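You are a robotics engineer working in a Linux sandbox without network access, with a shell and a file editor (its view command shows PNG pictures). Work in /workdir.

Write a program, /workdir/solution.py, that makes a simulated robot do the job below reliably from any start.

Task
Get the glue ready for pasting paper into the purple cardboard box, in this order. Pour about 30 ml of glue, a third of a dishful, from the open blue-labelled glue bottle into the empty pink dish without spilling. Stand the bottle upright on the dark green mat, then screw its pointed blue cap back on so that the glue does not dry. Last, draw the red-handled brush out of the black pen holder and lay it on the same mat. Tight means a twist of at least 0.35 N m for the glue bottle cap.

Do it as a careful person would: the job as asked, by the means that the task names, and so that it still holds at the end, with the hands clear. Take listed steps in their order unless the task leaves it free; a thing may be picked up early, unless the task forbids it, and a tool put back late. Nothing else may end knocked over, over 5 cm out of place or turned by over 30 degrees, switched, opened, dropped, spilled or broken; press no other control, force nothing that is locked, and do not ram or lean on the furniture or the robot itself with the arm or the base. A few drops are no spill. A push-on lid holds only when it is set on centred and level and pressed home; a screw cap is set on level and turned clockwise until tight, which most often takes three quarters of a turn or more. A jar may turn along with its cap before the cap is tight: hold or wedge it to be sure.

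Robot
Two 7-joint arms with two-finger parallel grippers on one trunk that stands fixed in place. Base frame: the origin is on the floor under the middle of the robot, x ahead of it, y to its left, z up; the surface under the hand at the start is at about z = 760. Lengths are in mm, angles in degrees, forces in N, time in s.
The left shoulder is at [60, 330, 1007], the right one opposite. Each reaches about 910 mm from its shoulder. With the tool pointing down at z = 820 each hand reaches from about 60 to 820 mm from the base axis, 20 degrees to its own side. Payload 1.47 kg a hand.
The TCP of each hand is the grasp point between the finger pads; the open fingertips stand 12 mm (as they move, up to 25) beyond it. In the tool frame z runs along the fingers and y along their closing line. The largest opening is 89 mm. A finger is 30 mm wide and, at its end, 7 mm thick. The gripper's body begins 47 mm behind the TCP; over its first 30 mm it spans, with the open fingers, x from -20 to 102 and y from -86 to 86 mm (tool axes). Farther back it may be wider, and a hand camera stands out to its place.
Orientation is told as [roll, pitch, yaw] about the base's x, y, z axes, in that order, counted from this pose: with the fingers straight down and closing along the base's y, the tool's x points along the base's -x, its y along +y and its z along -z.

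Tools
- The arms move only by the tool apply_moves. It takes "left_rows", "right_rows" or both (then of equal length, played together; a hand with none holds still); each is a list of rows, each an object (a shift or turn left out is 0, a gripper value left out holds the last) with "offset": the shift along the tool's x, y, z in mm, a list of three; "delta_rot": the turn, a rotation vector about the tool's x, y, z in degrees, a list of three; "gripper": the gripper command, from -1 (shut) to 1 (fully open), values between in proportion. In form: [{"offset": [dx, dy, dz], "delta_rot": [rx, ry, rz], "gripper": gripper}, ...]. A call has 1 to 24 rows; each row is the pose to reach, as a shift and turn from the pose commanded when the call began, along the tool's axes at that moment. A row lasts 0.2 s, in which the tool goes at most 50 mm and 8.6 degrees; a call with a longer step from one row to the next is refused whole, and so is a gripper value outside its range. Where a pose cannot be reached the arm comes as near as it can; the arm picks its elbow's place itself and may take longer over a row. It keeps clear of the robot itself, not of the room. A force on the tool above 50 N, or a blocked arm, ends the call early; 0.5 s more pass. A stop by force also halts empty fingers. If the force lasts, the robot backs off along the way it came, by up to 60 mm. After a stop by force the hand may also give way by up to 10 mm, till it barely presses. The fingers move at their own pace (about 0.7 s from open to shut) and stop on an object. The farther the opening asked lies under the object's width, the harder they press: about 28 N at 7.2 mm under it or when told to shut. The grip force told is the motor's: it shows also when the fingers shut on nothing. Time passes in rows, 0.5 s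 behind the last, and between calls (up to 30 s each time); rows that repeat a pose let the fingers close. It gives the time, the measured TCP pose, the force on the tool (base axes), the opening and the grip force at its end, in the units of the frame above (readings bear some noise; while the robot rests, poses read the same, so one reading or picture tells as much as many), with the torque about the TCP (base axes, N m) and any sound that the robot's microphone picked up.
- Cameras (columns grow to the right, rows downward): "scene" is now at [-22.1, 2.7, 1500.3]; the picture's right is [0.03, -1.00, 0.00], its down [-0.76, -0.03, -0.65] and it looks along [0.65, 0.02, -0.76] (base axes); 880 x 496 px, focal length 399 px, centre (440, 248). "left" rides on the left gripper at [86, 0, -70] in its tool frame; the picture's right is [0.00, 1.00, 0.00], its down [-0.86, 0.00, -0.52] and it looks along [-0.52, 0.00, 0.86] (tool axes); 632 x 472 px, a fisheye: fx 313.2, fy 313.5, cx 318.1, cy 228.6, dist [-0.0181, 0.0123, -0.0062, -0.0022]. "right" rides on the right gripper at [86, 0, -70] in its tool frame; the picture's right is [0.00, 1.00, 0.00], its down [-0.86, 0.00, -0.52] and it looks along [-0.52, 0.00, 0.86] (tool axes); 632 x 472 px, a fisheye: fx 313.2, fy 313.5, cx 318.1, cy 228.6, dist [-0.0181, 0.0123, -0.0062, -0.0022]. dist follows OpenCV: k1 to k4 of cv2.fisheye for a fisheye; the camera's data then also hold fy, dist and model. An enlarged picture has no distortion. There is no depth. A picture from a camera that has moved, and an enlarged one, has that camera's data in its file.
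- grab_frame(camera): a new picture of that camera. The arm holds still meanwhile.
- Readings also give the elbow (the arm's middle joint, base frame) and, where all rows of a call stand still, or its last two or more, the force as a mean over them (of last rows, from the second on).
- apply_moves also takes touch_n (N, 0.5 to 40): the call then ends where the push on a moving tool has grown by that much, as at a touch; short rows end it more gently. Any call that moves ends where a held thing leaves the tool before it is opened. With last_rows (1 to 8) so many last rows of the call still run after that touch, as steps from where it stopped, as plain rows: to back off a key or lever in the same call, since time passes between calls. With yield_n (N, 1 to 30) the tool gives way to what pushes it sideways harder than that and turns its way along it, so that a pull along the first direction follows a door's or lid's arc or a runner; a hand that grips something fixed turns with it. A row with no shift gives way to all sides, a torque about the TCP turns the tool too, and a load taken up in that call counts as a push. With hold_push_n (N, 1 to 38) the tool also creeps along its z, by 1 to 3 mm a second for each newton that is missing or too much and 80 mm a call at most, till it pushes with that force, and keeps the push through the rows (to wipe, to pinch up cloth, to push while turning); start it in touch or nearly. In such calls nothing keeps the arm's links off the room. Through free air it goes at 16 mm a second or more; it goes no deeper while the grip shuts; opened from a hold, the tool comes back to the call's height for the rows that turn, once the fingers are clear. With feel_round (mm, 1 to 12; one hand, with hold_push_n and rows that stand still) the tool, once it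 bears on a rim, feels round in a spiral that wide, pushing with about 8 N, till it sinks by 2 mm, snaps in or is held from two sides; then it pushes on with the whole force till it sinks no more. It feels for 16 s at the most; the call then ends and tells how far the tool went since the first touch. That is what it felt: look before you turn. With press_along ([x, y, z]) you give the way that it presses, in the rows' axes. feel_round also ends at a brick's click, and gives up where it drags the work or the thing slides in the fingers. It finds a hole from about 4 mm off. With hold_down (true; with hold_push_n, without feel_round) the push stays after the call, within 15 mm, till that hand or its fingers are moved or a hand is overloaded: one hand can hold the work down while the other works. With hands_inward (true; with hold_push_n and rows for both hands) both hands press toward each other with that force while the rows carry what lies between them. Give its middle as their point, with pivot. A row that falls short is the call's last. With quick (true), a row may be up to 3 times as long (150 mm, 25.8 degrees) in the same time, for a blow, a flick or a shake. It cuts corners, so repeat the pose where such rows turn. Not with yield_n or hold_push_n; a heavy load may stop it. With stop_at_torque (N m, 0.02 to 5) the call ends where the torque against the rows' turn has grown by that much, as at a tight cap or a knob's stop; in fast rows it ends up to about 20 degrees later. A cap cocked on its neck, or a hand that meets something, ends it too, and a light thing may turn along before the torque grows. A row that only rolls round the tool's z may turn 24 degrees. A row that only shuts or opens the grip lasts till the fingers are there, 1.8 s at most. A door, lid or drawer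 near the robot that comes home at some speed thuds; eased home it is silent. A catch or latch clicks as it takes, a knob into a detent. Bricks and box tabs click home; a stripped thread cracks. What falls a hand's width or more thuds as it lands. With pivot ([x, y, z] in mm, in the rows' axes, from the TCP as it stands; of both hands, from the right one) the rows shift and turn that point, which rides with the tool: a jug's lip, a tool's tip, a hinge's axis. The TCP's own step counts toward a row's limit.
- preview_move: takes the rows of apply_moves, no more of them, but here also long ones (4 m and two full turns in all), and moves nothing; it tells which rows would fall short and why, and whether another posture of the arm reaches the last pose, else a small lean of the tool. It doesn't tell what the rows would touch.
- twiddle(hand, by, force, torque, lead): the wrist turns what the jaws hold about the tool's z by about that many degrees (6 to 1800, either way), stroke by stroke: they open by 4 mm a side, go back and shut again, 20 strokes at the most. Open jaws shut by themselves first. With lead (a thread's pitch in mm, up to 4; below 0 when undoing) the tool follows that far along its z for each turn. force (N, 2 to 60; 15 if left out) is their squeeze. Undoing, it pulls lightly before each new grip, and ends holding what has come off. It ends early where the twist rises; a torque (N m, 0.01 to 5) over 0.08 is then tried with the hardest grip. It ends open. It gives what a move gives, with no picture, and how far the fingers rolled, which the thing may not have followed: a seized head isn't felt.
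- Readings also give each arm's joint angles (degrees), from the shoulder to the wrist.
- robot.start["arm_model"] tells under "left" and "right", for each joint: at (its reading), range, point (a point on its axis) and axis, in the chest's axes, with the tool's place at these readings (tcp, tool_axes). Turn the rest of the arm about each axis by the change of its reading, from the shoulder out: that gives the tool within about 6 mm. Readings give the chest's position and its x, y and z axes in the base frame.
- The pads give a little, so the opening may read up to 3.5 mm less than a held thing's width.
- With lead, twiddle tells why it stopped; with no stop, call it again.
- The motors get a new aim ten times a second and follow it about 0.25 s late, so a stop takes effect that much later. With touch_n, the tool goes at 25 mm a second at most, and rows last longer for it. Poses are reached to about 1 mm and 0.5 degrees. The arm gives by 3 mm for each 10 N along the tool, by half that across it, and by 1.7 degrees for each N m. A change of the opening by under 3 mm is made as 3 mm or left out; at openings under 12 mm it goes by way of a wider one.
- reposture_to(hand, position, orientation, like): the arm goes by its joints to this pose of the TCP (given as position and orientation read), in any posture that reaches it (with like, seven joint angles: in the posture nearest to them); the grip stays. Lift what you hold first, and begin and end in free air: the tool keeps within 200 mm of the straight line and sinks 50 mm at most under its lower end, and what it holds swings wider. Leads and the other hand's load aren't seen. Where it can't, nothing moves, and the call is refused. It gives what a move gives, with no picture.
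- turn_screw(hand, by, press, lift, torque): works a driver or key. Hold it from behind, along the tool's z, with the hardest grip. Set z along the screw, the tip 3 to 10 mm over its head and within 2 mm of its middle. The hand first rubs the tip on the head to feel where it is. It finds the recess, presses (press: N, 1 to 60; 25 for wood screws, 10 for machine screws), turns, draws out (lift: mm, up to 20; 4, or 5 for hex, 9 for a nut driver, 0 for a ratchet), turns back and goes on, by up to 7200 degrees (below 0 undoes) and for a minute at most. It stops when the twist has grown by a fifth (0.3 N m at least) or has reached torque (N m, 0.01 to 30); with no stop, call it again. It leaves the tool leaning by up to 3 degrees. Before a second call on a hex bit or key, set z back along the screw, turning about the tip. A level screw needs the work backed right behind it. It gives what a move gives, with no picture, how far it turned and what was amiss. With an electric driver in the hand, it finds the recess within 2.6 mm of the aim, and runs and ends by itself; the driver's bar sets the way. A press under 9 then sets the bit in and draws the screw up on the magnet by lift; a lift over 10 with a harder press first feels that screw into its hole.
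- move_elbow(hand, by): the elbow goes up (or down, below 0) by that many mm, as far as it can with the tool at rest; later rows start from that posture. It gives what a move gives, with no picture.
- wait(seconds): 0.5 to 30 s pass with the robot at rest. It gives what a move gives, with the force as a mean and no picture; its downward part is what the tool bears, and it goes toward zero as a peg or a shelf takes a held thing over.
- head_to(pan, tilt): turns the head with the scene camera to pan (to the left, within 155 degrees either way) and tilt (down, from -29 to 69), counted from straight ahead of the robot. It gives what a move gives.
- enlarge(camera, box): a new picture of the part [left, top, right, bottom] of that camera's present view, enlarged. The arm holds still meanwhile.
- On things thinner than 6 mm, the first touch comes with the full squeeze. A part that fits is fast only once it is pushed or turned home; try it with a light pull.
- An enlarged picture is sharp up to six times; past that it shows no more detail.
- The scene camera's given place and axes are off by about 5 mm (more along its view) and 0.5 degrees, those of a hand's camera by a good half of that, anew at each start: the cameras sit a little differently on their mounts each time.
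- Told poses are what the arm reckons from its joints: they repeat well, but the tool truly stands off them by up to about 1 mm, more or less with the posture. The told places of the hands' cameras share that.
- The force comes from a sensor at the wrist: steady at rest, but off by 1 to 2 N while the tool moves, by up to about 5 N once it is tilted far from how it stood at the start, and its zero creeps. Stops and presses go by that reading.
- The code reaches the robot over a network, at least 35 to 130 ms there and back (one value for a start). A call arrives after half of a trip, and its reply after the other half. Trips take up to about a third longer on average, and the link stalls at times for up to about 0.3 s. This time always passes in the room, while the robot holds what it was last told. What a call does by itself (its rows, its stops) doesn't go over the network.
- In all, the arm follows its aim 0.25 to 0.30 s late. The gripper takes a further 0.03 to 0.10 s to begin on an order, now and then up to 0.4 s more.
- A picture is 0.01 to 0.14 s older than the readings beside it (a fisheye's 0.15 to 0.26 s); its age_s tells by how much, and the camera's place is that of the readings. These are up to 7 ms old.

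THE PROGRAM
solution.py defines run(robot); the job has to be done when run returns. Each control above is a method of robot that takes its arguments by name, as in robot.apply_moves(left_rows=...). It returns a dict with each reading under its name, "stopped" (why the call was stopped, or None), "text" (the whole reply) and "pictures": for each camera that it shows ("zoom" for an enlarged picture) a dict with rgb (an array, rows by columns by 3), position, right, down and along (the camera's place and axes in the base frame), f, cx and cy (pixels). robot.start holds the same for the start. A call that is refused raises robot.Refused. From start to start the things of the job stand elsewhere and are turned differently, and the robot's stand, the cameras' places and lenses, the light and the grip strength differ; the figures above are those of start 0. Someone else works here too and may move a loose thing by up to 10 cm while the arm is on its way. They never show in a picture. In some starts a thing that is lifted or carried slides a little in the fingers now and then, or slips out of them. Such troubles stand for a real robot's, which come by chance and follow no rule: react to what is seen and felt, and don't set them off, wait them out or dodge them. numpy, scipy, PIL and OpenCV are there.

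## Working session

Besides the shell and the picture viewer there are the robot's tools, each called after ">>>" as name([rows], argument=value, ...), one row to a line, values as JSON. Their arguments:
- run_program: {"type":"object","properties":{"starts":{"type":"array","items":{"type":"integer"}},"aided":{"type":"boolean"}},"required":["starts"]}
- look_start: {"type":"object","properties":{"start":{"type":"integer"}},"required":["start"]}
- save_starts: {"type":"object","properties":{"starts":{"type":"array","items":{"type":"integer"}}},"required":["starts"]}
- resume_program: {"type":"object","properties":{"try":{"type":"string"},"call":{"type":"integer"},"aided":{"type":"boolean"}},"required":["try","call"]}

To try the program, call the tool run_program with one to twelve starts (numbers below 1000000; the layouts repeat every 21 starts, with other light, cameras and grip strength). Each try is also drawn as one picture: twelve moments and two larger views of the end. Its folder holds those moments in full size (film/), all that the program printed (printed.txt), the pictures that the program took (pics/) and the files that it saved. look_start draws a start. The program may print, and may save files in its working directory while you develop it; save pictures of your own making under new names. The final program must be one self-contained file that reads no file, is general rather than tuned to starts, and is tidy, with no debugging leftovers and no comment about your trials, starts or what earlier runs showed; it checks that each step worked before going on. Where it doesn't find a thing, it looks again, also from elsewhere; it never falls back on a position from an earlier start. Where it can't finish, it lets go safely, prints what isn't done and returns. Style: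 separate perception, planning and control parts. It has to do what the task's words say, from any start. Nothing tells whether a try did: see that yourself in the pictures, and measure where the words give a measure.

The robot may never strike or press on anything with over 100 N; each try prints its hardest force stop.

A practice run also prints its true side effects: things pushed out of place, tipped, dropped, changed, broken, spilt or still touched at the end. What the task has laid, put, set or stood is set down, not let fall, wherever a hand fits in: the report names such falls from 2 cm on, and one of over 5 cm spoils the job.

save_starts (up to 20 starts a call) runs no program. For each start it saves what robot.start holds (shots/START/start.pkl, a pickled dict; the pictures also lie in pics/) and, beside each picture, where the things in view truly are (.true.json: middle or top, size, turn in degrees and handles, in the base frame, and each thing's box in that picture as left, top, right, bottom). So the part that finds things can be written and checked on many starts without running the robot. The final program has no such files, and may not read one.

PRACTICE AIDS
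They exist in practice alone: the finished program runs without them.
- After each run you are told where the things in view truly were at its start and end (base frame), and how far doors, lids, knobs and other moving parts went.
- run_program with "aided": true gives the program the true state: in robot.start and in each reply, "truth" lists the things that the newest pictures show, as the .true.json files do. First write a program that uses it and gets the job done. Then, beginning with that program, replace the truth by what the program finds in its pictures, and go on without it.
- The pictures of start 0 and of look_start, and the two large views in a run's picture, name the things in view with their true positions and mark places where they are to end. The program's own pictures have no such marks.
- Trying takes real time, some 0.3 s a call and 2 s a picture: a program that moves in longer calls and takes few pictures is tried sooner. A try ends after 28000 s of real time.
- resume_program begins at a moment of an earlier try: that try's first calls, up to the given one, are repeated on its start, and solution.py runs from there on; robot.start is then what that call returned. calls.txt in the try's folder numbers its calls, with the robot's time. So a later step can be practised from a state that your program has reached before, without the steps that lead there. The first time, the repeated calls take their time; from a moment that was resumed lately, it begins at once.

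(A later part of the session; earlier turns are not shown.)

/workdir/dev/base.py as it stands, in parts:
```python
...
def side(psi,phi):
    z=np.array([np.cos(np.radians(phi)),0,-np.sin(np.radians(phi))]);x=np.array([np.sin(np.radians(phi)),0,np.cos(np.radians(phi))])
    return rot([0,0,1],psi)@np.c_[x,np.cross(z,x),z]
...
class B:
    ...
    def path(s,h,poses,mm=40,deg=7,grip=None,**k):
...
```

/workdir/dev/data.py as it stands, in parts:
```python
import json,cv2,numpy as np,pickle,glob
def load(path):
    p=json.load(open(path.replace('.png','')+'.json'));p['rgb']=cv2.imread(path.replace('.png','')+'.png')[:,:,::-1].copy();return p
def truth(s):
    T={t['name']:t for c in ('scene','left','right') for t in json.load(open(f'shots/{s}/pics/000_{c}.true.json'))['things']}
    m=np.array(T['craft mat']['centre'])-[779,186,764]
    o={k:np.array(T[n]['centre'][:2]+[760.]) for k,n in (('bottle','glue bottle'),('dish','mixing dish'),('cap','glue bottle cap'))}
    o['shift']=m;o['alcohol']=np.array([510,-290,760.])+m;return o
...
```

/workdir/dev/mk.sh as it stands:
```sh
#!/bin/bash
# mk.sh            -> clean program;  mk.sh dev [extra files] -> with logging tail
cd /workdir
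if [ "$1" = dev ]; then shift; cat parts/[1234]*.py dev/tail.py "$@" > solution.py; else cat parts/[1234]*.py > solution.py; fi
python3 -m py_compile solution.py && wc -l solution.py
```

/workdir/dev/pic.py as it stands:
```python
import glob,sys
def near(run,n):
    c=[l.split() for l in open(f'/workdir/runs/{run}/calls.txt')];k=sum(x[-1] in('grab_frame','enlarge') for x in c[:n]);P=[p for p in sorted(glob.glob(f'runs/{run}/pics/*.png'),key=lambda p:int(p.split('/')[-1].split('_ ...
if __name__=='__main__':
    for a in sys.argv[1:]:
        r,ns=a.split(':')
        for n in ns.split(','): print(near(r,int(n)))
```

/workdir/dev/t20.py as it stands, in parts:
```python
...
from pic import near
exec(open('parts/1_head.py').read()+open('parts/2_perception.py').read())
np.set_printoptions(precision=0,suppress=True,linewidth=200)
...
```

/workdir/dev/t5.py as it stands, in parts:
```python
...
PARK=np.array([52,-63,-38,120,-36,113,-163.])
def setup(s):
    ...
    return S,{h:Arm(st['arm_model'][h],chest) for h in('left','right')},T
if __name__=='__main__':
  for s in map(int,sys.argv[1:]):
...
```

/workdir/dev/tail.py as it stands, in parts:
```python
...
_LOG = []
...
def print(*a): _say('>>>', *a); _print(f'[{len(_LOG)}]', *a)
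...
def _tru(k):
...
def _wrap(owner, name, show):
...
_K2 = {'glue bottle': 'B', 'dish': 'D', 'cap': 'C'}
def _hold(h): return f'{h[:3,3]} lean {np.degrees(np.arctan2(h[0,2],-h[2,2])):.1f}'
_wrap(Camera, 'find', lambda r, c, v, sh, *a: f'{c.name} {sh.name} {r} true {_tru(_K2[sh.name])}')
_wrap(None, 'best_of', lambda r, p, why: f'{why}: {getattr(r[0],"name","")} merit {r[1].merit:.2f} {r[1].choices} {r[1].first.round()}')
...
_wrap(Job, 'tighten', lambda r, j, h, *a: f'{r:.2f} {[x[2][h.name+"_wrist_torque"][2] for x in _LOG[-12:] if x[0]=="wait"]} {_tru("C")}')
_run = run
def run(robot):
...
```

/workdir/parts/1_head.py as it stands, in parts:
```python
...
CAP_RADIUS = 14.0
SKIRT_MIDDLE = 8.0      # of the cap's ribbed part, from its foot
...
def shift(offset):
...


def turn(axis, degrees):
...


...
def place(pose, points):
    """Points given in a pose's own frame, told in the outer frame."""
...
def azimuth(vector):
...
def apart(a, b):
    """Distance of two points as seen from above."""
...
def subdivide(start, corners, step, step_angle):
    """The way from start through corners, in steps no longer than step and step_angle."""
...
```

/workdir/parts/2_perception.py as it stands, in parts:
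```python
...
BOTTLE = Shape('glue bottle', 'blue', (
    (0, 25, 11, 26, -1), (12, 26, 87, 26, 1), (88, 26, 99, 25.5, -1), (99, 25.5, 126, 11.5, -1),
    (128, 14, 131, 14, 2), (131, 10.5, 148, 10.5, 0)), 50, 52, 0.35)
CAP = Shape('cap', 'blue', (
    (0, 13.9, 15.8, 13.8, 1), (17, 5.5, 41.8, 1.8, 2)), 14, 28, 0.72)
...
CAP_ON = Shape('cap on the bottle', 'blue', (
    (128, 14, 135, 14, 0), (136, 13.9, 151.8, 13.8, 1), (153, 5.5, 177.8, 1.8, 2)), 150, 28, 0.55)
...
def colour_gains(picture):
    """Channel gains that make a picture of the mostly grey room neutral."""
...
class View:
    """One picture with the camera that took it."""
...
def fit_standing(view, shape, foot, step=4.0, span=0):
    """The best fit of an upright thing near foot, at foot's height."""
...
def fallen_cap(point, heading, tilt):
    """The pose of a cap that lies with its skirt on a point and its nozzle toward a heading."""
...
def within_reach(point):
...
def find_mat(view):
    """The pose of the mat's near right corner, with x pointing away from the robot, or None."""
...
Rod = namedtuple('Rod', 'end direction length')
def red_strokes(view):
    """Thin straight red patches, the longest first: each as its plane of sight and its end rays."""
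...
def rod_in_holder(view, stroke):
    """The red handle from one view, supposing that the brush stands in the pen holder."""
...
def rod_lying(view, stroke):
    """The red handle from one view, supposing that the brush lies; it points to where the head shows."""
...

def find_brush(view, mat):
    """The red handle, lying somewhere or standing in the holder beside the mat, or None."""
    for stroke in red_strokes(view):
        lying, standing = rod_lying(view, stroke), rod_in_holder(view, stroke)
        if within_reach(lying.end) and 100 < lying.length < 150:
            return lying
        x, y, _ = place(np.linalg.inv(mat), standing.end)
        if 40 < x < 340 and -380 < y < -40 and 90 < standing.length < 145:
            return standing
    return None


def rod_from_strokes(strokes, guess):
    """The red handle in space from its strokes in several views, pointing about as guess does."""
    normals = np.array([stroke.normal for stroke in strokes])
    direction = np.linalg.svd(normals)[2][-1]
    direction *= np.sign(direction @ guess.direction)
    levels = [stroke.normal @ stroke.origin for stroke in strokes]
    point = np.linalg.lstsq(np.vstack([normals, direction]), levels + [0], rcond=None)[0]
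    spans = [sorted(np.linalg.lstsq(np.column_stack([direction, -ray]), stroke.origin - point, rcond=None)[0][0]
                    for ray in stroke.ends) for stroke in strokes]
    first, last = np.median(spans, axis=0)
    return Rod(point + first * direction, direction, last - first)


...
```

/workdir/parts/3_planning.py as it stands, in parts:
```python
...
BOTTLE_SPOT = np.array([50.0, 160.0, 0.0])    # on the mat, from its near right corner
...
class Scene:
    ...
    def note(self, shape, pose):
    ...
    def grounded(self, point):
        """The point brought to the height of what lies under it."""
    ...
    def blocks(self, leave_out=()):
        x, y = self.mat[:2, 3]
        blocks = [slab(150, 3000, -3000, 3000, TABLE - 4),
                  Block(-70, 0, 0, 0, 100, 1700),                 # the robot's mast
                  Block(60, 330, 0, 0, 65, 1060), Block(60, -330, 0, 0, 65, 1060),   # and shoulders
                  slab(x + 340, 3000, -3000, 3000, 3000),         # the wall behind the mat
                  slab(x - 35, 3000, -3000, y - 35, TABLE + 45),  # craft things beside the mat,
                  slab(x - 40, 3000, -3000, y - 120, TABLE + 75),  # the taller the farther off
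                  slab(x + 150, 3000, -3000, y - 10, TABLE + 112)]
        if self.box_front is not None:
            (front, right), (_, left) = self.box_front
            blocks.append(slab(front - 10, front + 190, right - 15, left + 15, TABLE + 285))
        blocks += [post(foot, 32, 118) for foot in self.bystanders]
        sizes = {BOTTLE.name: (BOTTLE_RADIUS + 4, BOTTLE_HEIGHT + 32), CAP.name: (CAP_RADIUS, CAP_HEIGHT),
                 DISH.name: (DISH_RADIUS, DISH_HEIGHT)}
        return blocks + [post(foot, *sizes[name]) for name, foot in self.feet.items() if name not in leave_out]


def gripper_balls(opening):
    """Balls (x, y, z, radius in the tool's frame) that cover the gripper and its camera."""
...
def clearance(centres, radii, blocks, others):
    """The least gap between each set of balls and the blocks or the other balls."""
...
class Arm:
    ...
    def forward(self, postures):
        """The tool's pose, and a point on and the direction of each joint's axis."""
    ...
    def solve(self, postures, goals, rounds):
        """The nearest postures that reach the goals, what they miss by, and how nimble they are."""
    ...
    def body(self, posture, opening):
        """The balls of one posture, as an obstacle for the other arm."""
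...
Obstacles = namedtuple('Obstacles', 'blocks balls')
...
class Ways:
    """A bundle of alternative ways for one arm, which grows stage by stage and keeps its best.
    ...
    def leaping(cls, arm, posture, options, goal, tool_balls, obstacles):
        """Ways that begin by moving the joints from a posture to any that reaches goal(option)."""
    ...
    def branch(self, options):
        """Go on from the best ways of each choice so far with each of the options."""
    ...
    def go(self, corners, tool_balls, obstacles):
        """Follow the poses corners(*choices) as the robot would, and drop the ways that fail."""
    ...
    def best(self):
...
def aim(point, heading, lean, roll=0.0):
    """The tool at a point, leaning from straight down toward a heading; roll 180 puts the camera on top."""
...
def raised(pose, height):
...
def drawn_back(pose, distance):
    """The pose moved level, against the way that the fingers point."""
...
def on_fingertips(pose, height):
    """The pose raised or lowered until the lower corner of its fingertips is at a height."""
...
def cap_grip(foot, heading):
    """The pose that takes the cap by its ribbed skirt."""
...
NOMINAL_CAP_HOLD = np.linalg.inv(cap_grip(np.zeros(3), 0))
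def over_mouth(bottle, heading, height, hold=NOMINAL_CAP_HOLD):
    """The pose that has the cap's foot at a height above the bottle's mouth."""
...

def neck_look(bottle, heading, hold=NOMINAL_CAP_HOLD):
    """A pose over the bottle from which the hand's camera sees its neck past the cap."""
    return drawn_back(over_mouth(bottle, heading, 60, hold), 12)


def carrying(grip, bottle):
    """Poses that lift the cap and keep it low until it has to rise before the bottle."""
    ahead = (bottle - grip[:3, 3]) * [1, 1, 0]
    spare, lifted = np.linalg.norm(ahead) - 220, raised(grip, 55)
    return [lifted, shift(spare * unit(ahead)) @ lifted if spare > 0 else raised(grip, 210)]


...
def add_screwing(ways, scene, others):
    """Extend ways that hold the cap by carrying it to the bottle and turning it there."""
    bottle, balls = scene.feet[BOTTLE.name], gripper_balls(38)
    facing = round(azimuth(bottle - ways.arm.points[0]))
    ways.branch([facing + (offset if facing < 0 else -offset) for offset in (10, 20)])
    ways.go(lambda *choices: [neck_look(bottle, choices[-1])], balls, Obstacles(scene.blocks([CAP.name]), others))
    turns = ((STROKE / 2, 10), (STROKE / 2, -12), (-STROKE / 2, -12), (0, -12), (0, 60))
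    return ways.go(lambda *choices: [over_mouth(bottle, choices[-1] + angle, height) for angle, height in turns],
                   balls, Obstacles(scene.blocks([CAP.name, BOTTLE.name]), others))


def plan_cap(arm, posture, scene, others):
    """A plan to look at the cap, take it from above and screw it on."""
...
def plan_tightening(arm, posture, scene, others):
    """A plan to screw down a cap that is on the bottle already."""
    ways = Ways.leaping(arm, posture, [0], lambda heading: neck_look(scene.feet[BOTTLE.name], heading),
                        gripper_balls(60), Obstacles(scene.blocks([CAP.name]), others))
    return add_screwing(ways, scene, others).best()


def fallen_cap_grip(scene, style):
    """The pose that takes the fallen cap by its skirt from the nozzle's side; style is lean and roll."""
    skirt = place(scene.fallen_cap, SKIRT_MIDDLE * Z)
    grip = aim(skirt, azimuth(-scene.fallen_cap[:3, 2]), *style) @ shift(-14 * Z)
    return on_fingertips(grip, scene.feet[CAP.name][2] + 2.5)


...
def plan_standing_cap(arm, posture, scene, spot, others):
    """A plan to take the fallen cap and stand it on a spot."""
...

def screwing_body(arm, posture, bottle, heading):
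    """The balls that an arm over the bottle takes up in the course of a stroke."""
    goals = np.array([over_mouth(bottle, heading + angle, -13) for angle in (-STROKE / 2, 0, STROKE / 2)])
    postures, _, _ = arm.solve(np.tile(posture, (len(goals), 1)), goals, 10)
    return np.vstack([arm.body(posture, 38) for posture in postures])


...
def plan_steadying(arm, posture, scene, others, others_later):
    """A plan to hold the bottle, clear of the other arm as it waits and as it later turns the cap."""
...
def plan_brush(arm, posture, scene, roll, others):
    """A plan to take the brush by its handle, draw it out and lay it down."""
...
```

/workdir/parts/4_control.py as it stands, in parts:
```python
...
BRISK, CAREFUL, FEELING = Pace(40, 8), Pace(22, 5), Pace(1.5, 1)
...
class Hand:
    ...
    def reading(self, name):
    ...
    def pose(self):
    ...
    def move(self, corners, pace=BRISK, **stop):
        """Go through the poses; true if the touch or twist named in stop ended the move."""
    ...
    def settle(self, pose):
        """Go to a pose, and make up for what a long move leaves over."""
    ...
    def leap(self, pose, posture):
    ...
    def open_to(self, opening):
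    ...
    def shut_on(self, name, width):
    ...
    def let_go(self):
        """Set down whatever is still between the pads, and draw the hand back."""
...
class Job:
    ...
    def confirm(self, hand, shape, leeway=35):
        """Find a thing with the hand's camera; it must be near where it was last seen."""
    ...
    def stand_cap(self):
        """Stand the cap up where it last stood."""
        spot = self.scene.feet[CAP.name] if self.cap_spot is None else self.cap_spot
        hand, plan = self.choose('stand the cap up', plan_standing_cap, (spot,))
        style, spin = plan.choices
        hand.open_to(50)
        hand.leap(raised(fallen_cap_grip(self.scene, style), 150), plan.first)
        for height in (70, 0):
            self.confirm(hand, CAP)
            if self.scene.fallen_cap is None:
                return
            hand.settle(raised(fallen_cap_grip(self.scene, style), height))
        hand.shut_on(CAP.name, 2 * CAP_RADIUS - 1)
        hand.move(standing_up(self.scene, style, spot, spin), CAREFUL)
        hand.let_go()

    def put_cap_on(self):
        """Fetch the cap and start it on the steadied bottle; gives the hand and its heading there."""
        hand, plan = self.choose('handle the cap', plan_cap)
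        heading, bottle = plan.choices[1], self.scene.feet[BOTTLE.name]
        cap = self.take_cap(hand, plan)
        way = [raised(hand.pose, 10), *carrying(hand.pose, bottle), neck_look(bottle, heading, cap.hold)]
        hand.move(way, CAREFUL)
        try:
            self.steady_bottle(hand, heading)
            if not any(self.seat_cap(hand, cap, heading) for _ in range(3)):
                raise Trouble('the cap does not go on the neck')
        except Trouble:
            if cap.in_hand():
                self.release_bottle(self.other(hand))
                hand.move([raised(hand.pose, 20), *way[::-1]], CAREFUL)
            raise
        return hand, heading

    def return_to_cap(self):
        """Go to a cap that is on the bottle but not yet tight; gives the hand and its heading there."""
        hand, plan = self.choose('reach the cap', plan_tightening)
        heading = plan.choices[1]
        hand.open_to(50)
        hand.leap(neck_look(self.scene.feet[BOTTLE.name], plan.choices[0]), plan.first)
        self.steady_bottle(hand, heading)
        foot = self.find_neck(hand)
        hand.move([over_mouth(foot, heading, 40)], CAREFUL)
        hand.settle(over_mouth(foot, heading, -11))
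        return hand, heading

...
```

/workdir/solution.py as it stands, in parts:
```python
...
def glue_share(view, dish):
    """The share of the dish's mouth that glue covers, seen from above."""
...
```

```bash
cd /workdir; python3 - <<'E'
def sub(s,a,b):
    assert s.count(a)==1,(s.count(a),a)
    return s.replace(a,b)
p='parts/3_planning.py';s=open(p).read()
s=sub(s,'''        sizes = {BOTTLE.name''','''        if self.bottle_top is CAP_ON:
            leave_out = (*leave_out, CAP.name)
        sizes = {BOTTLE.name''')
open(p,'w').write(s)
E
cat > dev/t21.py <<'E'
import sys;sys.path.insert(0,'dev')
from t5 import *
def sh(p): return 'NONE' if p is None else '%.2f %s'%(p.merit,p.choices)
mode=sys.argv[1]
rng=np.random.default_rng(1)
for s in map(int,sys.argv[2:]):
    S,A,T=setup(s);S.mat[:2,3]=T['shift'][:2]+[626,-35];S.feet[BOTTLE.name]=b=place(S.mat,BOTTLE_SPOT)
    O={'left':A['right'].body(PARK,89),'right':A['left'].body(PARK,89)}
    if mode=='main':
        p=plan_cap(A['left'],PARK,S,O['left']);o=f'{s} {T["shift"][:2]} cap {sh(p)}'
        if p:
            h=p.choices[-1];L=A['left'];q=L.solve(np.array([p.last]),neck_look(b,h)[None],10)[0][0]
            o+=' steady '+sh(plan_steadying(A['right'],PARK,S,L.body(q,28),screwing_body(L,q,b,h)))
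        S.bottle_top=CAP_ON;o+=' tight '+sh(plan_tightening(A['left'],PARK,S,O['left']))
        d=np.array([0,.5,-.866]);S.brush=Rod(np.array([816,-207,851])+T['shift']-99*d,d,120)
        for roll in (0,180): o+=' brush '+sh(plan_brush(A['right'],PARK,S,roll,O['right']))
        print(o,flush=True)
    if mode=='fallen':
        for k in range(8):
            while 1:
                p=T['cap']+(b-T['cap'])*rng.uniform(0,1)+np.append(rng.normal(0,60,2),0)
                if apart(p,b)>50 and apart(p,T['dish'])>60: break
            p=S.grounded(p);h=rng.uniform(-180,180);S.note(CAP,fallen_cap(p,h,115))
            print(s,p-T['shift'],round(h),'db %.0f dd %.0f'%(apart(p,b),apart(p,T['dish'])),*[n[0]+' '+sh(plan_standing_cap(A[n],PARK,S,T['cap'],O[n])) for n in A],flush=True)
    if mode=='lying':
        S.bottle_top=CAP_ON
        for k in range(6):
            p=place(S.mat,(rng.uniform(-120,60),rng.uniform(-60,60),3));h=rng.uniform(-70,90);d=turn(Z,h)[:3,0];S.brush=Rod(p,d,120)
            print(s,place(np.linalg.inv(S.mat),p),round(h),*[n[0]+' '+sh(plan_brush(A[n],PARK,S,r,O[n])) for n in A for r in (0,180)],flush=True)
E
export OMP_NUM_THREADS=1 OPENBLAS_NUM_THREADS=1
(python3 dev/t21.py main 0 1 2 3 4 5 6 7 8 9 10 11 > /tmp/a.txt 2>&1; python3 dev/t21.py lying 0 3 7 >> /tmp/a.txt 2>&1) & python3 dev/t21.py fallen 0 3 7 8 > /tmp/b.txt 2>&1; wait; cat /tmp/a.txt /tmp/b.txt
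```

```text
0 [0. 0.] cap 0.45 (75, 2) steady 0.55 (0,) tight 0.80 (0, 2) brush 0.32 ((40, 0), 35) brush 0.42 ((50, 180), 5)
1 [0. 0.] cap 0.45 (75, 2) steady 0.55 (0,) tight 0.80 (0, 2) brush 0.32 ((40, 0), 35) brush 0.42 ((50, 180), 5)
2 [  0. -99.] cap 0.20 (15, -6) steady 0.52 (-10,) tight 0.70 (0, -16) brush 0.39 ((50, 0), 35) brush 0.43 ((50, 180), 35)
3 [   0. -100.] cap 0.20 (15, -6) steady 0.52 (-10,) tight 0.71 (0, -16) brush 0.39 ((50, 0), 35) brush 0.43 ((50, 180), 35)
4 [0. 0.] cap 0.45 (75, 2) steady 0.55 (0,) tight 0.80 (0, 2) brush 0.32 ((40, 0), 35) brush 0.42 ((50, 180), 5)
5 [ 50. -50.] cap 0.20 (45, -11) steady 0.56 (-10,) tight 0.44 (0, -11) brush 0.30 ((40, 0), 35) brush 0.36 ((40, 180), 25)
6 [  0. -50.] cap 0.33 (45, -2) steady 0.55 (0,) tight 0.73 (0, -2) brush 0.38 ((50, 0), 35) brush 0.43 ((50, 180), 35)
7 [50.  0.] cap 0.32 (75, -7) steady 0.47 (0,) tight 0.61 (0, -7) brush 0.27 ((30, 0), 35) brush 0.30 ((30, 180), 35)
8 [ 50. -49.] cap 0.20 (45, -11) steady 0.56 (-10,) tight 0.44 (0, -11) brush 0.30 ((40, 0), 35) brush 0.36 ((40, 180), 25)
9 [ 50. -49.] cap 0.20 (45, -11) steady 0.56 (-10,) tight 0.44 (0, -11) brush 0.30 ((40, 0), 35) brush 0.36 ((40, 180), 25)
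10 [  0. -49.] cap 0.33 (45, -2) steady 0.55 (0,) tight 0.79 (0, -12) brush 0.38 ((50, 0), 35) brush 0.43 ((50, 180), 35)
11 [  0. -50.] cap 0.33 (45, -2) steady 0.55 (0,) tight 0.79 (0, -12) brush 0.38 ((50, 0), 35) brush 0.43 ((50, 180), 35)
0 [-28.  54.   3.] -47 l NONE l 0.73 ((310, 180), 5) r 0.69 ((310, 0), 5) r 0.65 ((310, 180), 5)
0 [ 51. -23.   3.] -2 l NONE l NONE r NONE r NONE
0 [ 29. -11.   3.] 18 l NONE l NONE r NONE r NONE
0 [-115.   30.    3.] 16 l 0.84 ((20, 0), 15) l 0.80 ((20, 180), 15) r 0.14 ((20, 0), 5) r 0.10 ((20, 180), 5)
0 [-61.  35.   3.] -21 l 0.41 ((340, 0), 5) l 0.55 ((340, 180), 5) r 0.83 ((340, 0), 5) r 0.80 ((340, 180), 5)
0 [-38. -44.   3.] -6 l NONE l NONE r NONE r NONE
3 [-83. -29.   3.] 50 l NONE l NONE r -0.02 ((50, 0), 35) r 0.06 ((50, 180), 35)
3 [-70.  -2.   3.] 87 l NONE l NONE r NONE r NONE
3 [53. 27.  3.] 17 l NONE l NONE r 0.69 ((20, 0), 25) r 0.79 ((20, 180), 35)
3 [-70. -41.   3.] 85 l NONE l NONE r NONE r NONE
3 [-27. -46.   3.] 30 l NONE l NONE r NONE r NONE
3 [20. 14.  3.] 77 l NONE l NONE r NONE r 0.21 ((80, 180), 5)
7 [-113.    3.    3.] 3 l 0.54 ((0, 0), 5) l 0.51 ((0, 180), 5) r 0.58 ((0, 0), 5) r 0.60 ((0, 180), 25)
7 [-109.   17.    3.] 66 l NONE l NONE r NONE r NONE
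7 [-13. -29.   3.] 64 l NONE l NONE r NONE r 0.35 ((60, 180), 35)
7 [-28.   1.   3.] 50 l 0.26 ((50, 0), 25) l 0.23 ((50, 180), 25) r 0.55 ((50, 0), 35) r 0.62 ((50, 180), 25)
7 [-93.  38.   3.] 39 l 0.56 ((40, 0), 5) l 0.53 ((40, 180), 5) r 0.42 ((40, 0), 25) r 0.56 ((40, 180), 25)
7 [ 22. -37.   3.] 58 l NONE l NONE r NONE r NONE
0 [581.  20. 760.] 162 db 141 dd 313 l 0.71 ((56, 180), 90) r 0.78 ((32, 0), 0)
0 [499. -83. 760.] -33 db 273 dd 317 l NONE r NONE
0 [560.  12. 760.] 14 db 162 dd 300 l NONE r NONE
0 [468. -75. 760.] -17 db 289 dd 292 l NONE r NONE
0 [ 402. -143.  760.] -86 db 383 dd 325 l NONE r 0.59 ((56, 180), 60)
0 [585. 139. 760.] 173 db 91 dd 283 l 0.67 ((56, 180), 90) r 0.79 ((32, 0), 0)
0 [551. 105. 760.] -80 db 126 dd 255 l 0.76 ((32, 0), -30) r 0.75 ((32, 0), -30)
0 [441.  38. 760.] 44 db 251 dd 188 l 0.78 ((56, 180), -30) r 0.28 ((32, 0), -90)
3 [732. 107. 765.] -166 db 59 dd 394 l NONE r NONE
3 [437.  15. 760.] 51 db 263 dd 136 l 0.78 ((56, 180), -60) r 0.66 ((32, 0), 120)
3 [591.  83. 760.] 122 db 94 dd 254 l 0.59 ((56, 180), -150) r 0.71 ((56, 180), 30)
3 [536.   2. 760.] -127 db 186 dd 224 l 0.57 ((32, 0), 0) r 0.48 ((56, 180), 60)
3 [ 481. -111.  760.] -151 db 306 dd 261 l 0.46 ((32, 0), 30) r 0.68 ((32, 0), -30)
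3 [501.  -6. 760.] 52 db 219 dd 198 l 0.74 ((32, 0), -60) r 0.67 ((32, 0), 120)
3 [526.  66. 760.] -103 db 161 dd 193 l 0.55 ((32, 0), -30) r 0.75 ((56, 180), 30)
3 [615. -66. 760.] -126 db 200 dd 326 l NONE r NONE
7 [505. -56. 760.] 32 db 249 dd 327 l 0.19 ((32, 0), 0) r NONE
7 [ 441. -144.  760.] 118 db 358 dd 403 l 0.46 ((32, 0), -90) r 0.75 ((32, 0), -30)
7 [615. 142. 760.] 97 db 63 dd 233 l NONE r NONE
7 [371. -23. 760.] 117 db 339 dd 284 l 0.35 ((56, 180), -120) r 0.73 ((32, 0), -30)
7 [429. -61. 760.] 69 db 310 dd 320 l 0.78 ((56, 180), -30) r 0.71 ((32, 0), 90)
7 [448. -90. 760.] -86 db 313 dd 350 l NONE r 0.74 ((32, 0), 30)
7 [370. -31. 760.] -43 db 344 dd 292 l 0.56 ((32, 0), -90) r 0.77 ((56, 180), 0)
7 [615.  16. 760.] 132 db 125 dd 315 l 0.69 ((32, 0), -120) r 0.43 ((32, 0), 30)
8 [607. 104. 760.] 16 db 72 dd 378 l NONE r NONE
8 [347.  24. 760.] -88 db 344 dd 233 l 0.77 ((32, 0), -30) r 0.69 ((32, 0), 30)
8 [ 410. -124.  760.] 71 db 364 dd 394 l 0.77 ((56, 180), -60) r 0.72 ((56, 180), 30)
8 [ 419. -141.  760.] 59 db 370 dd 413 l 0.79 ((56, 180), -30) r 0.72 ((32, 0), 30)
8 [555.  77. 760.] 82 db 130 dd 341 l 0.69 ((32, 0), -60) r NONE
8 [525. 115. 760.] -140 db 151 dd 297 l 0.80 ((32, 0), 30) r 0.75 ((56, 180), -60)
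8 [ 475. -129.  760.] -67 db 324 dd 429 l NONE r NONE
8 [582.  -8. 760.] 105 db 162 dd 410 l 0.75 ((56, 180), -90) r 0.43 ((32, 0), 60)
```

```bash
cd /workdir; cat > dev/t22.py <<'E'
import sys,time,re;sys.path.insert(0,'dev')
from data import *
from pic import near
exec(''.join(open(f).read() for f in sorted(glob.glob('parts/[123]*.py'))))
np.set_printoptions(precision=0,suppress=True,linewidth=200)
for r in sys.argv[1:]:
    out=r+':';n=0
    for l in open(f'runs/{r}/dev.txt'):
        m=re.match(r'\[(\d+)\] find scene glue bottle \[(.*)\] true',l)
        if not m: continue
        n+=1
        if n>6: break
        f=near(r,int(m[1]));T=np.array([float(x) for x in m[2].split()])
        v=View(load(f),colour_gains(load(f'runs/{r}/pics/000_scene')))
        a=fit_standing(v,CAP_ON,T,3,4);out+=f' | {m[1]} {a.score:.2f} {(a.pose[:3,3]-T)[:2]}'
    print(out)
for s in range(21):
    T=truth(s);sc=load(f'ov/{s}/scene');g=colour_gains(sc);o=f'{s} ';mat=find_mat(View(sc,g))
    for n in('scene','brush'):
        r=find_brush(View(load(f'ov/{s}/{n}'),g),mat)
        o+=f'{n} {r.end-T["shift"]-[816,-256.5,936.7]} {r.direction*100} {r.length:.0f} | ' if r else 'NONE | '
    print(o)
E
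python3 dev/t22.py 015_start{1,2,4,5,6,8,9,11}
```

```text
015_start1: | 6 0.12 [-9. -3.] | 97 0.11 [-16.  -3.] | 101 0.11 [-16.  -3.] | 723 0.96 [-2. -0.] | 755 0.96 [-2. -0.] | 790 0.95 [-2. -0.]
015_start2: | 6 0.13 [-8.  3.] | 120 0.11 [-13.  -1.] | 124 0.11 [-18.  -1.] | 746 0.97 [-3. -0.] | 782 0.97 [-3. -0.] | 819 0.97 [-3. -0.]
015_start4: | 6 0.11 [-9. -1.] | 98 0.11 [-15.  -3.] | 102 0.11 [-13.  -3.] | 723 0.98 [-4. -0.] | 747 0.98 [-3. -1.] | 771 0.98 [-3. -1.]
015_start5: | 6 0.11 [-17.  -2.] | 109 0.11 [-14.  -2.] | 113 0.11 [-14.  -1.] | 737 0.97 [-3. -0.] | 769 0.97 [-3. -0.] | 803 0.97 [-3. -0.]
015_start6: | 6 0.13 [-9.  3.] | 98 0.11 [-14.  -1.] | 102 0.11 [-11.  -1.] | 725 0.98 [-4.  0.] | 754 0.98 [-4.  0.] | 784 0.98 [-4.  0.]
015_start8: | 6 0.13 [-4.  2.] | 98 0.11 [-21.  -3.] | 102 0.11 [-21.  -3.] | 725 0.97 [-4. -1.] | 753 0.97 [-4. -1.] | 781 0.97 [-4. -1.]
015_start9: | 6 0.11 [-8.  0.] | 120 0.10 [-13.  -1.] | 124 0.10 [-15.  -1.] | 748 0.98 [-5. -0.] | 776 0.98 [-5. -0.] | 803 0.98 [-5. -0.]
015_start11: | 6 0.11 [-8. -1.] | 87 0.11 [-16.  -2.] | 91 0.11 [-16.  -2.] | 715 0.98 [-5. -1.] | 745 0.98 [-5. -1.] | 773 0.98 [-5. -1.]
0 scene [-2. -3.  0.] [ 14.  45. -88.] 119 | brush [ 4. -7.  0.] [  6.  49. -87.] 120 | 
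1 NONE | brush [11. -5.  0.] [  5.  49. -87.] 121 | 
2 scene [-0.  4.  0.] [ 16.  43. -89.] 118 | brush [5. 0. 0.] [  5.  49. -87.] 121 | 
3 scene [-8.  1.  0.] [ 16.  44. -89.] 119 | brush [-0. -5.  0.] [  6.  49. -87.] 121 | 
4 scene [  91.   44. -169.] [ 81. -58.   0.] 140 | brush [-4.  8.  0.] [  5.  48. -87.] 120 | 
5 NONE | brush [ 7. -2.  0.] [  8.  47. -88.] 120 | 
6 scene [-25.  -0.   0.] [ 12.  45. -89.] 119 | brush [-18.  -5.   0.] [  4.  47. -88.] 119 | 
7 NONE | brush [-30.   2.   0.] [  9.  47. -88.] 119 | 
8 NONE | brush [-12.  10.   0.] [  9.  47. -88.] 120 | 
9 scene [-26.   1.   0.] [ 20.  39. -90.] 117 | brush [-17.  -5.   0.] [  8.  46. -88.] 119 | 
10 NONE | brush [ 9. -6.  0.] [  6.  49. -87.] 121 | 
11 scene [-21.  17.   0.] [ 16.  44. -89.] 119 | brush [-16.  13.   0.] [  9.  47. -88.] 120 | 
12 scene [-5.  6.  0.] [ 14.  44. -89.] 118 | brush [1. 2. 0.] [  7.  47. -88.] 119 | 
13 scene [-35.  14.   0.] [ 18.  42. -89.] 118 | brush [-28.  10.   0.] [  9.  46. -88.] 119 | 
14 NONE | brush [12. -8.  0.] [  4.  50. -87.] 121 | 
15 scene [-0.  2.  0.] [ 16.  43. -89.] 119 | brush [ 8. -3.  0.] [  6.  48. -87.] 120 | 
16 scene [-1.  2.  0.] [ 16.  44. -88.] 119 | brush [ 6. -1.  0.] [  7.  48. -88.] 120 | 
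17 scene [-3.  6.  0.] [ 17.  44. -88.] 119 | brush [ 6. -0.  0.] [  5.  49. -87.] 121 | 
18 scene [-20.  14.   0.] [ 19.  41. -89.] 118 | brush [-11.   7.   0.] [  7.  49. -87.] 121 | 
19 scene [-20.  12.   0.] [ 22.  40. -89.] 118 | brush [-10.   5.   0.] [  9.  48. -87.] 120 | 
20 scene [-17.  -9.   0.] [ 15.  43. -89.] 118 | brush [-10. -14.   0.] [  6.  48. -88.] 120 | 
```

```bash
cd /workdir; python3 - <<'E'
def sub(s,a,b):
    assert s.count(a)==1,(s.count(a),a)
    return s.replace(a,b)
def between(s,a,b,new):
    i=s.index(a);j=s.index(b,i) if b else len(s)
    return s[:i]+new+s[j:]
p='parts/2_perception.py';s=open(p).read()
s=between(s,'def find_brush','def rod_from_strokes','''def find_brush(view, mat):
    """The red handle, standing in the holder beside the mat or lying somewhere, or None."""
    for stroke in red_strokes(view):
        standing, lying = rod_in_holder(view, stroke), rod_lying(view, stroke)
        x, y, _ = place(np.linalg.inv(mat), standing.end)
        if 40 < x < 340 and -380 < y < -60 and 90 < standing.length < 145:
            return standing
        if within_reach(lying.end) and 100 < lying.length < 150:
            return lying
    return None


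''')
open(p,'w').write(s)
p='parts/3_planning.py';s=open(p).read()
s=between(s,'def fallen_cap_grip','def screwing_body','''# Ways to take a fallen cap: the tool's lean and roll, and by how much it then turns the cap up.
# Those without a turn only fetch the cap to where there is more room.
Pickup = namedtuple('Pickup', 'lean roll righting')
PICKUPS = (Pickup(32, 0, 90), Pickup(56, 180, 90), Pickup(0, 0, 0), Pickup(0, 180, 0))


def fallen_cap_grip(scene, pickup):
    """The pose that takes the fallen cap by its skirt from the nozzle's side."""
    skirt = place(scene.fallen_cap, SKIRT_MIDDLE * Z)
    grip = aim(skirt, azimuth(-scene.fallen_cap[:3, 2]), pickup.lean, pickup.roll) @ shift(-14 * Z)
    return on_fingertips(grip, scene.feet[CAP.name][2] + 2.5)


def standing_up(scene, pickup, spot, spin):
    """Poses that lift the fallen cap, turn it toward upright and bring it to a spot."""
    grip, skirt = fallen_cap_grip(scene, pickup), place(scene.fallen_cap, SKIRT_MIDDLE * Z)

    def on_the_way(part, height):
        turned = turn(Z, part * spin) @ turn(np.cross(scene.fallen_cap[:3, 2], Z), part * pickup.righting)
        return on_fingertips(shift(skirt + part * (spot - skirt)) @ turned @ shift(-skirt) @ grip, spot[2] + height)

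    return [raised(grip, 55), on_the_way(0.5, 60), on_the_way(1, 55), on_the_way(1, 12)]


def plan_standing_cap(arm, posture, scene, spot, others):
    """A plan to take the fallen cap and stand it on a spot."""
    balls, around = gripper_balls(50), Obstacles(scene.blocks([CAP.name]), others)
    ways = Ways.leaping(arm, posture, PICKUPS, lambda pickup: raised(fallen_cap_grip(scene, pickup), 150),
                        balls, around)
    ways.travel += [0 if pickup.righting else 2500 for pickup, in ways.choices]
    ways.go(lambda pickup: [raised(fallen_cap_grip(scene, pickup), 5)], balls, around)
    ways.branch(range(-210, 211, 30))
    return ways.go(lambda pickup, spin: standing_up(scene, pickup, spot, spin), balls, around).best()


''')
open(p,'w').write(s)
p='parts/4_control.py';s=open(p).read()
s=between(s,'        style, spin = plan.choices','    def put_cap_on','''        pickup, spin = plan.choices
        hand.open_to(50)
        hand.leap(raised(fallen_cap_grip(self.scene, pickup), 150), plan.first)
        for height in (70, 0):
            self.confirm(hand, CAP)
            if self.scene.fallen_cap is None:
                return
            hand.settle(raised(fallen_cap_grip(self.scene, pickup), height))
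        hand.shut_on(CAP.name, 2 * CAP_RADIUS - 1)
        hand.move(standing_up(self.scene, pickup, spot, spin), CAREFUL)
        hand.let_go()

''')
open(p,'w').write(s)
E
cat > dev/t23.py <<'E'
import sys;sys.path.insert(0,'dev')
from t5 import *
def trace(arm,q,corners,balls,obst):
    pose=arm.forward(q[None])[0][0];out=[]
    for c in corners:
        g=[];n=[];m=[]
        for p in subdivide(pose,[c],30,10):
            Q,miss,nim=arm.solve(q[None],p[None],4);q=Q[0];C,R=arm.balls(Q,balls)
            gaps=[(clearance(C[:,i:i+1],R[i:i+1],[b],[])[0],i-7,j) for i in range(len(R)) for j,b in enumerate(obst.blocks)]
            g.append(min(gaps));n.append(nim[0]);m.append(np.minimum(q-arm.low,arm.high-q).min())
        pose=c;print('   ',c[:3,3],'gap %.0f ball %d block %d'%min(g),'nimble %.2f limit %.0f'%(min(n),min(m)))
if __name__=='__main__':
  for s in map(int,sys.argv[1:]):
    S,A,T=setup(s);S.mat[:2,3]=T['shift'][:2]+[626,-35];S.feet[BOTTLE.name]=b=place(S.mat,BOTTLE_SPOT);O=A['right'].body(PARK,89)
    p=plan_cap(A['left'],PARK,S,O);print(s,p.merit,p.choices,p.first)
    g=cap_grip(T['cap'],p.choices[0])
    trace(A['left'],p.first,[raised(g,12),*carrying(g,b),neck_look(b,p.choices[1])],gripper_balls(60),Obstacles(S.blocks([CAP.name]),O))
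E
python3 dev/t23.py 0 3 5 7; python3 dev/t21.py fallen 0 | cut -c1-150
```

```text
0 0.4486854943631885 (75, 2) [ 90.  33. -43.  76.  10.  88. 124.]
    [ 379. -134.  802.] gap 21 ball -7 block 1 nimble 0.27 limit 51
    [ 379. -134.  845.] gap 23 ball -7 block 1 nimble 0.31 limit 51
    [510. -20. 845.] gap 34 ball -7 block 1 nimble 0.32 limit 54
    [ 659.  124. 1003.] gap 20 ball 5 block 12 nimble 0.30 limit 76
3 0.20320490209492603 (15, -6) [ 66.  33.  -1.  69. -15.  76.  84.]
    [ 376. -231.  802.] gap 25 ball 5 block 0 nimble 0.26 limit 75
    [ 376. -231.  845.] gap 47 ball 5 block 0 nimble 0.31 limit 77
    [ 508. -118.  845.] gap 68 ball 5 block 0 nimble 0.32 limit 80
    [ 659.   27. 1003.] gap 10 ball 5 block 10 nimble 0.27 limit 79
5 0.20166705478184976 (45, -11) [ 58.  37.   4.  62. -17.  86. 108.]
    [ 427. -183.  802.] gap 25 ball 0 block 0 nimble 0.23 limit 61
    [ 427. -183.  845.] gap 47 ball 0 block 0 nimble 0.28 limit 61
    [559. -69. 845.] gap 58 ball 0 block 5 nimble 0.29 limit 64
    [ 709.   78. 1003.] gap 11 ball 5 block 11 nimble 0.24 limit 71
7 0.32280040820621175 (75, -7) [ 73.  37. -28.  65.   4.  90. 124.]
    [ 429. -134.  802.] gap 25 ball 5 block 0 nimble 0.24 limit 49
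    [ 429. -134.  845.] gap 47 ball 5 block 0 nimble 0.29 limit 49
    [560. -20. 845.] gap 60 ball 0 block 5 nimble 0.29 limit 52
    [ 710.  127. 1003.] gap 16 ball 5 block 11 nimble 0.26 limit 75
0 [581.  20. 760.] 162 db 141 dd 313 l 0.71 (Pickup(lean=56, roll=180, righting=90), 90) r 0.78 (Pickup(lean=32, roll=0, righting=90), 0)
0 [499. -83. 760.] -33 db 273 dd 317 l -0.31 (Pickup(lean=0, roll=0, righting=0), 0) r -0.29 (Pickup(lean=0, roll=180, righting=0), 0)
0 [560.  12. 760.] 14 db 162 dd 300 l -0.28 (Pickup(lean=0, roll=180, righting=0), -30) r -0.34 (Pickup(lean=0, roll=180, righting=0), -30)
0 [468. -75. 760.] -17 db 289 dd 292 l -0.27 (Pickup(lean=0, roll=180, righting=0), 0) r -0.28 (Pickup(lean=0, roll=180, righting=0), 0)
0 [ 402. -143.  760.] -86 db 383 dd 325 l -0.29 (Pickup(lean=0, roll=0, righting=0), 0) r 0.59 (Pickup(lean=56, roll=180, righting=90), 60)
0 [585. 139. 760.] 173 db 91 dd 283 l 0.67 (Pickup(lean=56, roll=180, righting=90), 90) r 0.79 (Pickup(lean=32, roll=0, righting=90), 0)
0 [551. 105. 760.] -80 db 126 dd 255 l 0.76 (Pickup(lean=32, roll=0, righting=90), -30) r 0.75 (Pickup(lean=32, roll=0, righting=90), -30)
0 [441.  38. 760.] 44 db 251 dd 188 l 0.78 (Pickup(lean=56, roll=180, righting=90), -30) r 0.28 (Pickup(lean=32, roll=0, righting=90), -90)
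```

```bash
cd /workdir; python3 - <<'E'
def sub(s,a,b):
    assert s.count(a)==1,(s.count(a),a)
    return s.replace(a,b)
def between(s,a,b,new):
    i=s.index(a);j=s.index(b,i) if b else len(s)
    return s[:i]+new+s[j:]
p='parts/3_planning.py';s=open(p).read()
s=between(s,'def neck_look','def carrying','''def neck_approach(bottle, heading, hold=NOMINAL_CAP_HOLD):
    """Poses that bring the cap over the bottle, to where the hand's camera sees the neck past it."""
    return [drawn_back(over_mouth(bottle, heading, 60, hold), distance) for distance in (55, 12)]


''')
s=sub(s,"ways.go(lambda *choices: [neck_look(bottle, choices[-1])], balls,","ways.go(lambda *choices: neck_approach(bottle, choices[-1]), balls,")
s=sub(s,"lambda heading: neck_look(scene.feet[BOTTLE.name], heading),","lambda heading: neck_approach(scene.feet[BOTTLE.name], heading)[0],")
open(p,'w').write(s)
p='parts/4_control.py';s=open(p).read()
s=sub(s,"neck_look(bottle, heading, cap.hold)]","*neck_approach(bottle, heading, cap.hold)]")
s=sub(s,'''        heading = plan.choices[1]
        hand.open_to(50)
        hand.leap(neck_look(self.scene.feet[BOTTLE.name], plan.choices[0]), plan.first)
''','''        (first_heading, heading), foot = plan.choices, self.scene.feet[BOTTLE.name]
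        hand.open_to(50)
        hand.leap(neck_approach(foot, first_heading)[0], plan.first)
        hand.move(neck_approach(foot, heading), CAREFUL)
''')
open(p,'w').write(s)
p='dev/tail.py';s=open(p).read()
s=between(s,"_wrap(Camera, 'find'",'_run = run','''def _p(r): return None if r is None else r[:3,3]
_wrap(Camera, 'find', lambda r, c, v, sh, *a: f'{c.name} {sh.name} {_p(r)} {"" if r is None or r[2,2]>.9 else "FALLEN az %.0f"%azimuth(r[:3,2])} true {_tru(_K2[sh.name])}')
_wrap(Camera, 'correct', lambda r, c, e: f'{e}')
_wrap(Job, 'choose', lambda r, j, why, *a: f'{why}: {r[0].name} merit {r[1].merit:.2f} {r[1].choices} {r[1].first.round()}')
_wrap(None, 'required', lambda r, p, why: f'{why}: merit {r.merit:.2f} {r.choices} {r.first.round()}' if isinstance(r, Plan) else None)
_wrap(Job, 'steps_done', lambda r, j: f'{r} t={j.rig.readings["clock"]}')
_wrap(None, 'fit_held', lambda r, v, sh, *a: f'{sh.name} {_hold(r.pose)} score {r.score:.2f}')
_wrap(None, 'glue_in_dish', lambda r, v, d: f'{r:.1f} share {glue_share(v, d):.3f}')
_wrap(None, 'find_mat_edge', lambda r, v, m: f'{r} mat {m[:2,3]}')
_wrap(None, 'calibration', lambda r, v, p: f'{r} from {p}')
_wrap(None, 'rod_from_strokes', lambda r, *a: f'{r.end} {r.direction*100} {r.length:.0f} true {_tru("R")}')
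_wrap(None, 'find_brush', lambda r, *a: f'{r and (r.end, r.direction*100, round(r.length))} true {_tru("R")}')
_wrap(Job, 'take_bottle', lambda r, *a: f'weight {r[1]:.2f}')
_wrap(Job, 'find_neck', lambda r, *a: f'{r} true {_tru("B")}')
_wrap(Job, 'seat_cap', lambda r, j, h, *a: f'{r} {h.reading("wrist_torque")[2]:.2f}')
_wrap(None, 'first_tilt', lambda r, w: f'-> {r:.1f}')
_wrap(None, 'next_tilt', lambda r, t, p: f'-> {r:.1f}')
_wrap(Hand, 'feel_down', lambda r, h, *a: f'{r} {h.pose[:3,3]} F {h.reading("ft_force")}')
_wrap(Hand, 'shut_on', lambda r, h, n, w: f'{n} {h.opening} {h.pose[:3,3]} F {h.reading("ft_force")} {_tru("C") if n=="cap" else ""}')
_wrap(Job, 'tighten', lambda r, j, h, *a: f'{[x[2][h.name+"_wrist_torque"][2] for x in _LOG[-16:] if x[0]=="wait"]} {_tru("C")}')
''')
open(p,'w').write(s)
E
sed -i 's/neck_look(b,h)/neck_approach(b,h)[1]/' dev/t21.py; python3 dev/t21.py main 0 3 5 7;  dev/mk.sh dev; python3 -m pyflakes solution.py 2>&1 | head
```

```text
0 [0. 0.] cap 0.58 (-15, 2) steady 0.55 (0,) tight 0.79 (0, 2) brush 0.32 ((40, 0), 35) brush 0.42 ((50, 180), 5)
3 [   0. -100.] cap 0.50 (-30, -16) steady 0.50 (-10,) tight 0.70 (0, -16) brush 0.39 ((50, 0), 35) brush 0.43 ((50, 180), 35)
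5 [ 50. -50.] cap 0.25 (-30, -11) steady 0.56 (-10,) tight 0.43 (0, -11) brush 0.30 ((40, 0), 35) brush 0.36 ((40, 180), 25)
7 [50.  0.] cap 0.40 (-15, -7) steady 0.54 (-10,) tight 0.60 (0, -7) brush 0.27 ((30, 0), 35) brush 0.30 ((30, 180), 35)
1753 solution.py
python3.13: No module named pyflakes
```

>>> run_program(starts=[3,7,5], aided=true)

```text
start 3: the program ran to its end; ended at 414 s after 349 calls; force stops 0; side effects: none; picture: runs/017_start3/film.png
truly, at the start (base frame, mm): glue bottle middle [298.0, -124.0, 834.0], turned 86.0 degrees; mixing dish middle [338.0, 7.0, 777.0], turned -15.0 degrees; craft mat middle [779.0, 86.0, 764.0], turned -90.0 degrees; glue brush middle [816.0, -307.0, 851.0], turned 0.0 degrees; alcohol bottle cap middle [510.0, -390.0, 863.0], turned -100.0 degrees; glue bottle cap middle [380.0, -230.0, 781.0], turned -90.0 degrees; alcohol bottle middle [510.0, -390.0, 814.0], turned -100.0 degrees; lime paint cap middle [604.0, -277.0, 806.0], turned 140.0 degrees; bow middle [489.0, -212.0, 765.0], turned -95.0 degrees; white paint cap middle [632.0, -279.0, 824.0], turned 130.0 degrees; pen middle [559.0, -314.0, 763.0], turned 164.0 degrees; paint bottle middle [604.0, -277.0, 784.0], turned 140.0 degrees; paint bottle middle [632.0, -279.0, 793.0], turned 130.0 degrees; cardboard offcut middle [649.0, -209.0, 761.0], turned -90.0 degrees; rolled paper middle [672.0, -210.0, 781.0], its own corners [[756.0, -168.0, 793.0], [755.0, -223.0, 790.0], [595.0, -263.0, 787.0], [601.0, -224.0, 801.0]], 26% lying open; plastic palette middle [652.0, -327.0, 761.0], turned -90.0 degrees
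truly, at the end (base frame, mm): glue bottle middle [665.0, 23.0, 839.0], turned 159.0 degrees; mixing dish middle [338.0, 7.0, 777.0], turned -15.0 degrees; craft mat middle [779.0, 86.0, 764.0], turned -90.0 degrees; glue brush middle [733.0, -24.0, 771.0], turned -54.0 degrees; alcohol bottle cap middle [510.0, -390.0, 863.0], turned -100.0 degrees; cardboard scrap middle [270.0, -550.0, 762.0], turned -65.0 degrees; alcohol bottle middle [510.0, -390.0, 814.0], turned -100.0 degrees; lid panel middle [544.0, 450.0, 762.0], turned -90.0 degrees
truly, parts that move: glue gun trigger turns from 0 (shut) to 24 (open) degrees: -0 at the start, -0 to -0 on the way, -0 at the end
[227] Trouble: no clear way to handle the brush
[239] Trouble: no clear way to handle the brush
[251] Trouble: no clear way to handle the brush
[263] Trouble: no clear way to handle the brush
[275] Trouble: no clear way to handle the brush
[287] Trouble: no clear way to handle the brush
[299] Trouble: no clear way to handle the brush
[311] Trouble: no clear way to handle the brush
[323] Trouble: no clear way to handle the brush
[335] Trouble: no clear way to handle the brush
[347] Trouble: no clear way to handle the brush
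[349] Not done: lay the brush on the mat

start 7: the program ran to its end; ended at 431 s after 301 calls; force stops 0; side effects: none; picture: runs/017_start7/film.png
truly, at the start (base frame, mm): glue bottle middle [560.0, 40.0, 834.0], turned 33.0 degrees; mixing dish middle [463.0, 258.0, 777.0], turned 64.0 degrees; craft mat middle [829.0, 186.0, 764.0], turned -90.0 degrees; glue brush middle [866.0, -207.0, 851.0], turned 0.0 degrees; alcohol bottle cap middle [560.0, -290.0, 863.0], turned -100.0 degrees; glue bottle cap middle [430.0, -130.0, 781.0], turned -90.0 degrees; alcohol bottle middle [560.0, -290.0, 814.0], turned -100.0 degrees; bow middle [539.0, -112.0, 765.0], turned -95.0 degrees; lime paint cap middle [654.0, -177.0, 806.0], turned 140.0 degrees; white paint cap middle [682.0, -179.0, 824.0], turned 130.0 degrees; pen middle [609.0, -214.0, 763.0], turned 164.0 degrees; paint bottle middle [654.0, -177.0, 784.0], turned 140.0 degrees; paint bottle middle [682.0, -179.0, 793.0], turned 130.0 degrees; cardboard offcut middle [699.0, -109.0, 761.0], turned -90.0 degrees; plastic palette middle [702.0, -227.0, 761.0], turned -90.0 degrees; rolled paper middle [722.0, -110.0, 781.0], its own corners [[806.0, -68.0, 793.0], [805.0, -123.0, 790.0], [645.0, -163.0, 787.0], [651.0, -124.0, 801.0]], 26% lying open
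truly, at the end (base frame, mm): glue bottle middle [717.0, 127.0, 839.0], turned 57.0 degrees; mixing dish middle [463.0, 258.0, 777.0], turned 64.0 degrees; craft mat middle [829.0, 186.0, 764.0], turned -90.0 degrees; glue brush middle [794.0, 74.0, 773.0], turned 36.0 degrees; cardboard scrap middle [320.0, -450.0, 762.0], turned -65.0 degrees; alcohol bottle cap middle [560.0, -290.0, 863.0], turned -100.0 degrees; alcohol bottle middle [560.0, -290.0, 814.0], turned -100.0 degrees
truly, parts that move: glue gun trigger turns from 0 (shut) to 24 (open) degrees: -0 at the start, -0 to -0 on the way, -0 at the end; hot glue stick slides from 0 (shut) to 49 (open) mm: 0 at the start, 0 to 0 on the way, 0 at the end
[129] Trouble: stopped in row 8 (left hand): the held thing left the tool; the commanded pose is now the measured one
[301] All steps are done.

start 5: the program ran to its end; ended at 341 s after 227 calls; force stops 0; side effects: none; picture: runs/017_start5/film.png
truly, at the start (base frame, mm): glue bottle middle [459.0, 71.0, 834.0], turned -128.0 degrees; mixing dish middle [402.0, 230.0, 777.0], turned -3.0 degrees; craft mat middle [829.0, 136.0, 764.0], turned -90.0 degrees; glue brush middle [866.0, -257.0, 851.0], turned 0.0 degrees; glue bottle cap middle [430.0, -180.0, 781.0], turned -90.0 degrees; alcohol bottle cap middle [560.0, -340.0, 863.0], turned -100.0 degrees; bow middle [539.0, -162.0, 765.0], turned -95.0 degrees; stirring stick middle [540.0, 210.0, 761.0], turned -93.0 degrees; alcohol bottle middle [560.0, -340.0, 814.0], turned -100.0 degrees; burnisher middle [605.0, 203.0, 764.0], turned -86.0 degrees; lime paint cap middle [654.0, -227.0, 806.0], turned 140.0 degrees; white paint cap middle [682.0, -229.0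, 824.0], turned 130.0 degrees; pen middle [609.0, -264.0, 763.0], turned 164.0 degrees; paint bottle middle [654.0, -227.0, 784.0], turned 140.0 degrees
truly, at the end (base frame, mm): glue bottle middle [717.0, 85.0, 839.0], turned -145.0 degrees; mixing dish middle [402.0, 230.0, 777.0], turned -3.0 degrees; craft mat middle [829.0, 136.0, 764.0], turned -90.0 degrees; glue brush middle [801.0, -16.0, 771.0], turned -81.0 degrees; cardboard scrap middle [320.0, -500.0, 762.0], turned -65.0 degrees; alcohol bottle cap middle [560.0, -340.0, 863.0], turned -100.0 degrees; alcohol bottle middle [560.0, -340.0, 814.0], turned -100.0 degrees
truly, parts that move: glue gun trigger turns from 0 (shut) to 24 (open) degrees: -0 at the start, -0 to -0 on the way, -0 at the end
[227] All steps are done.
```

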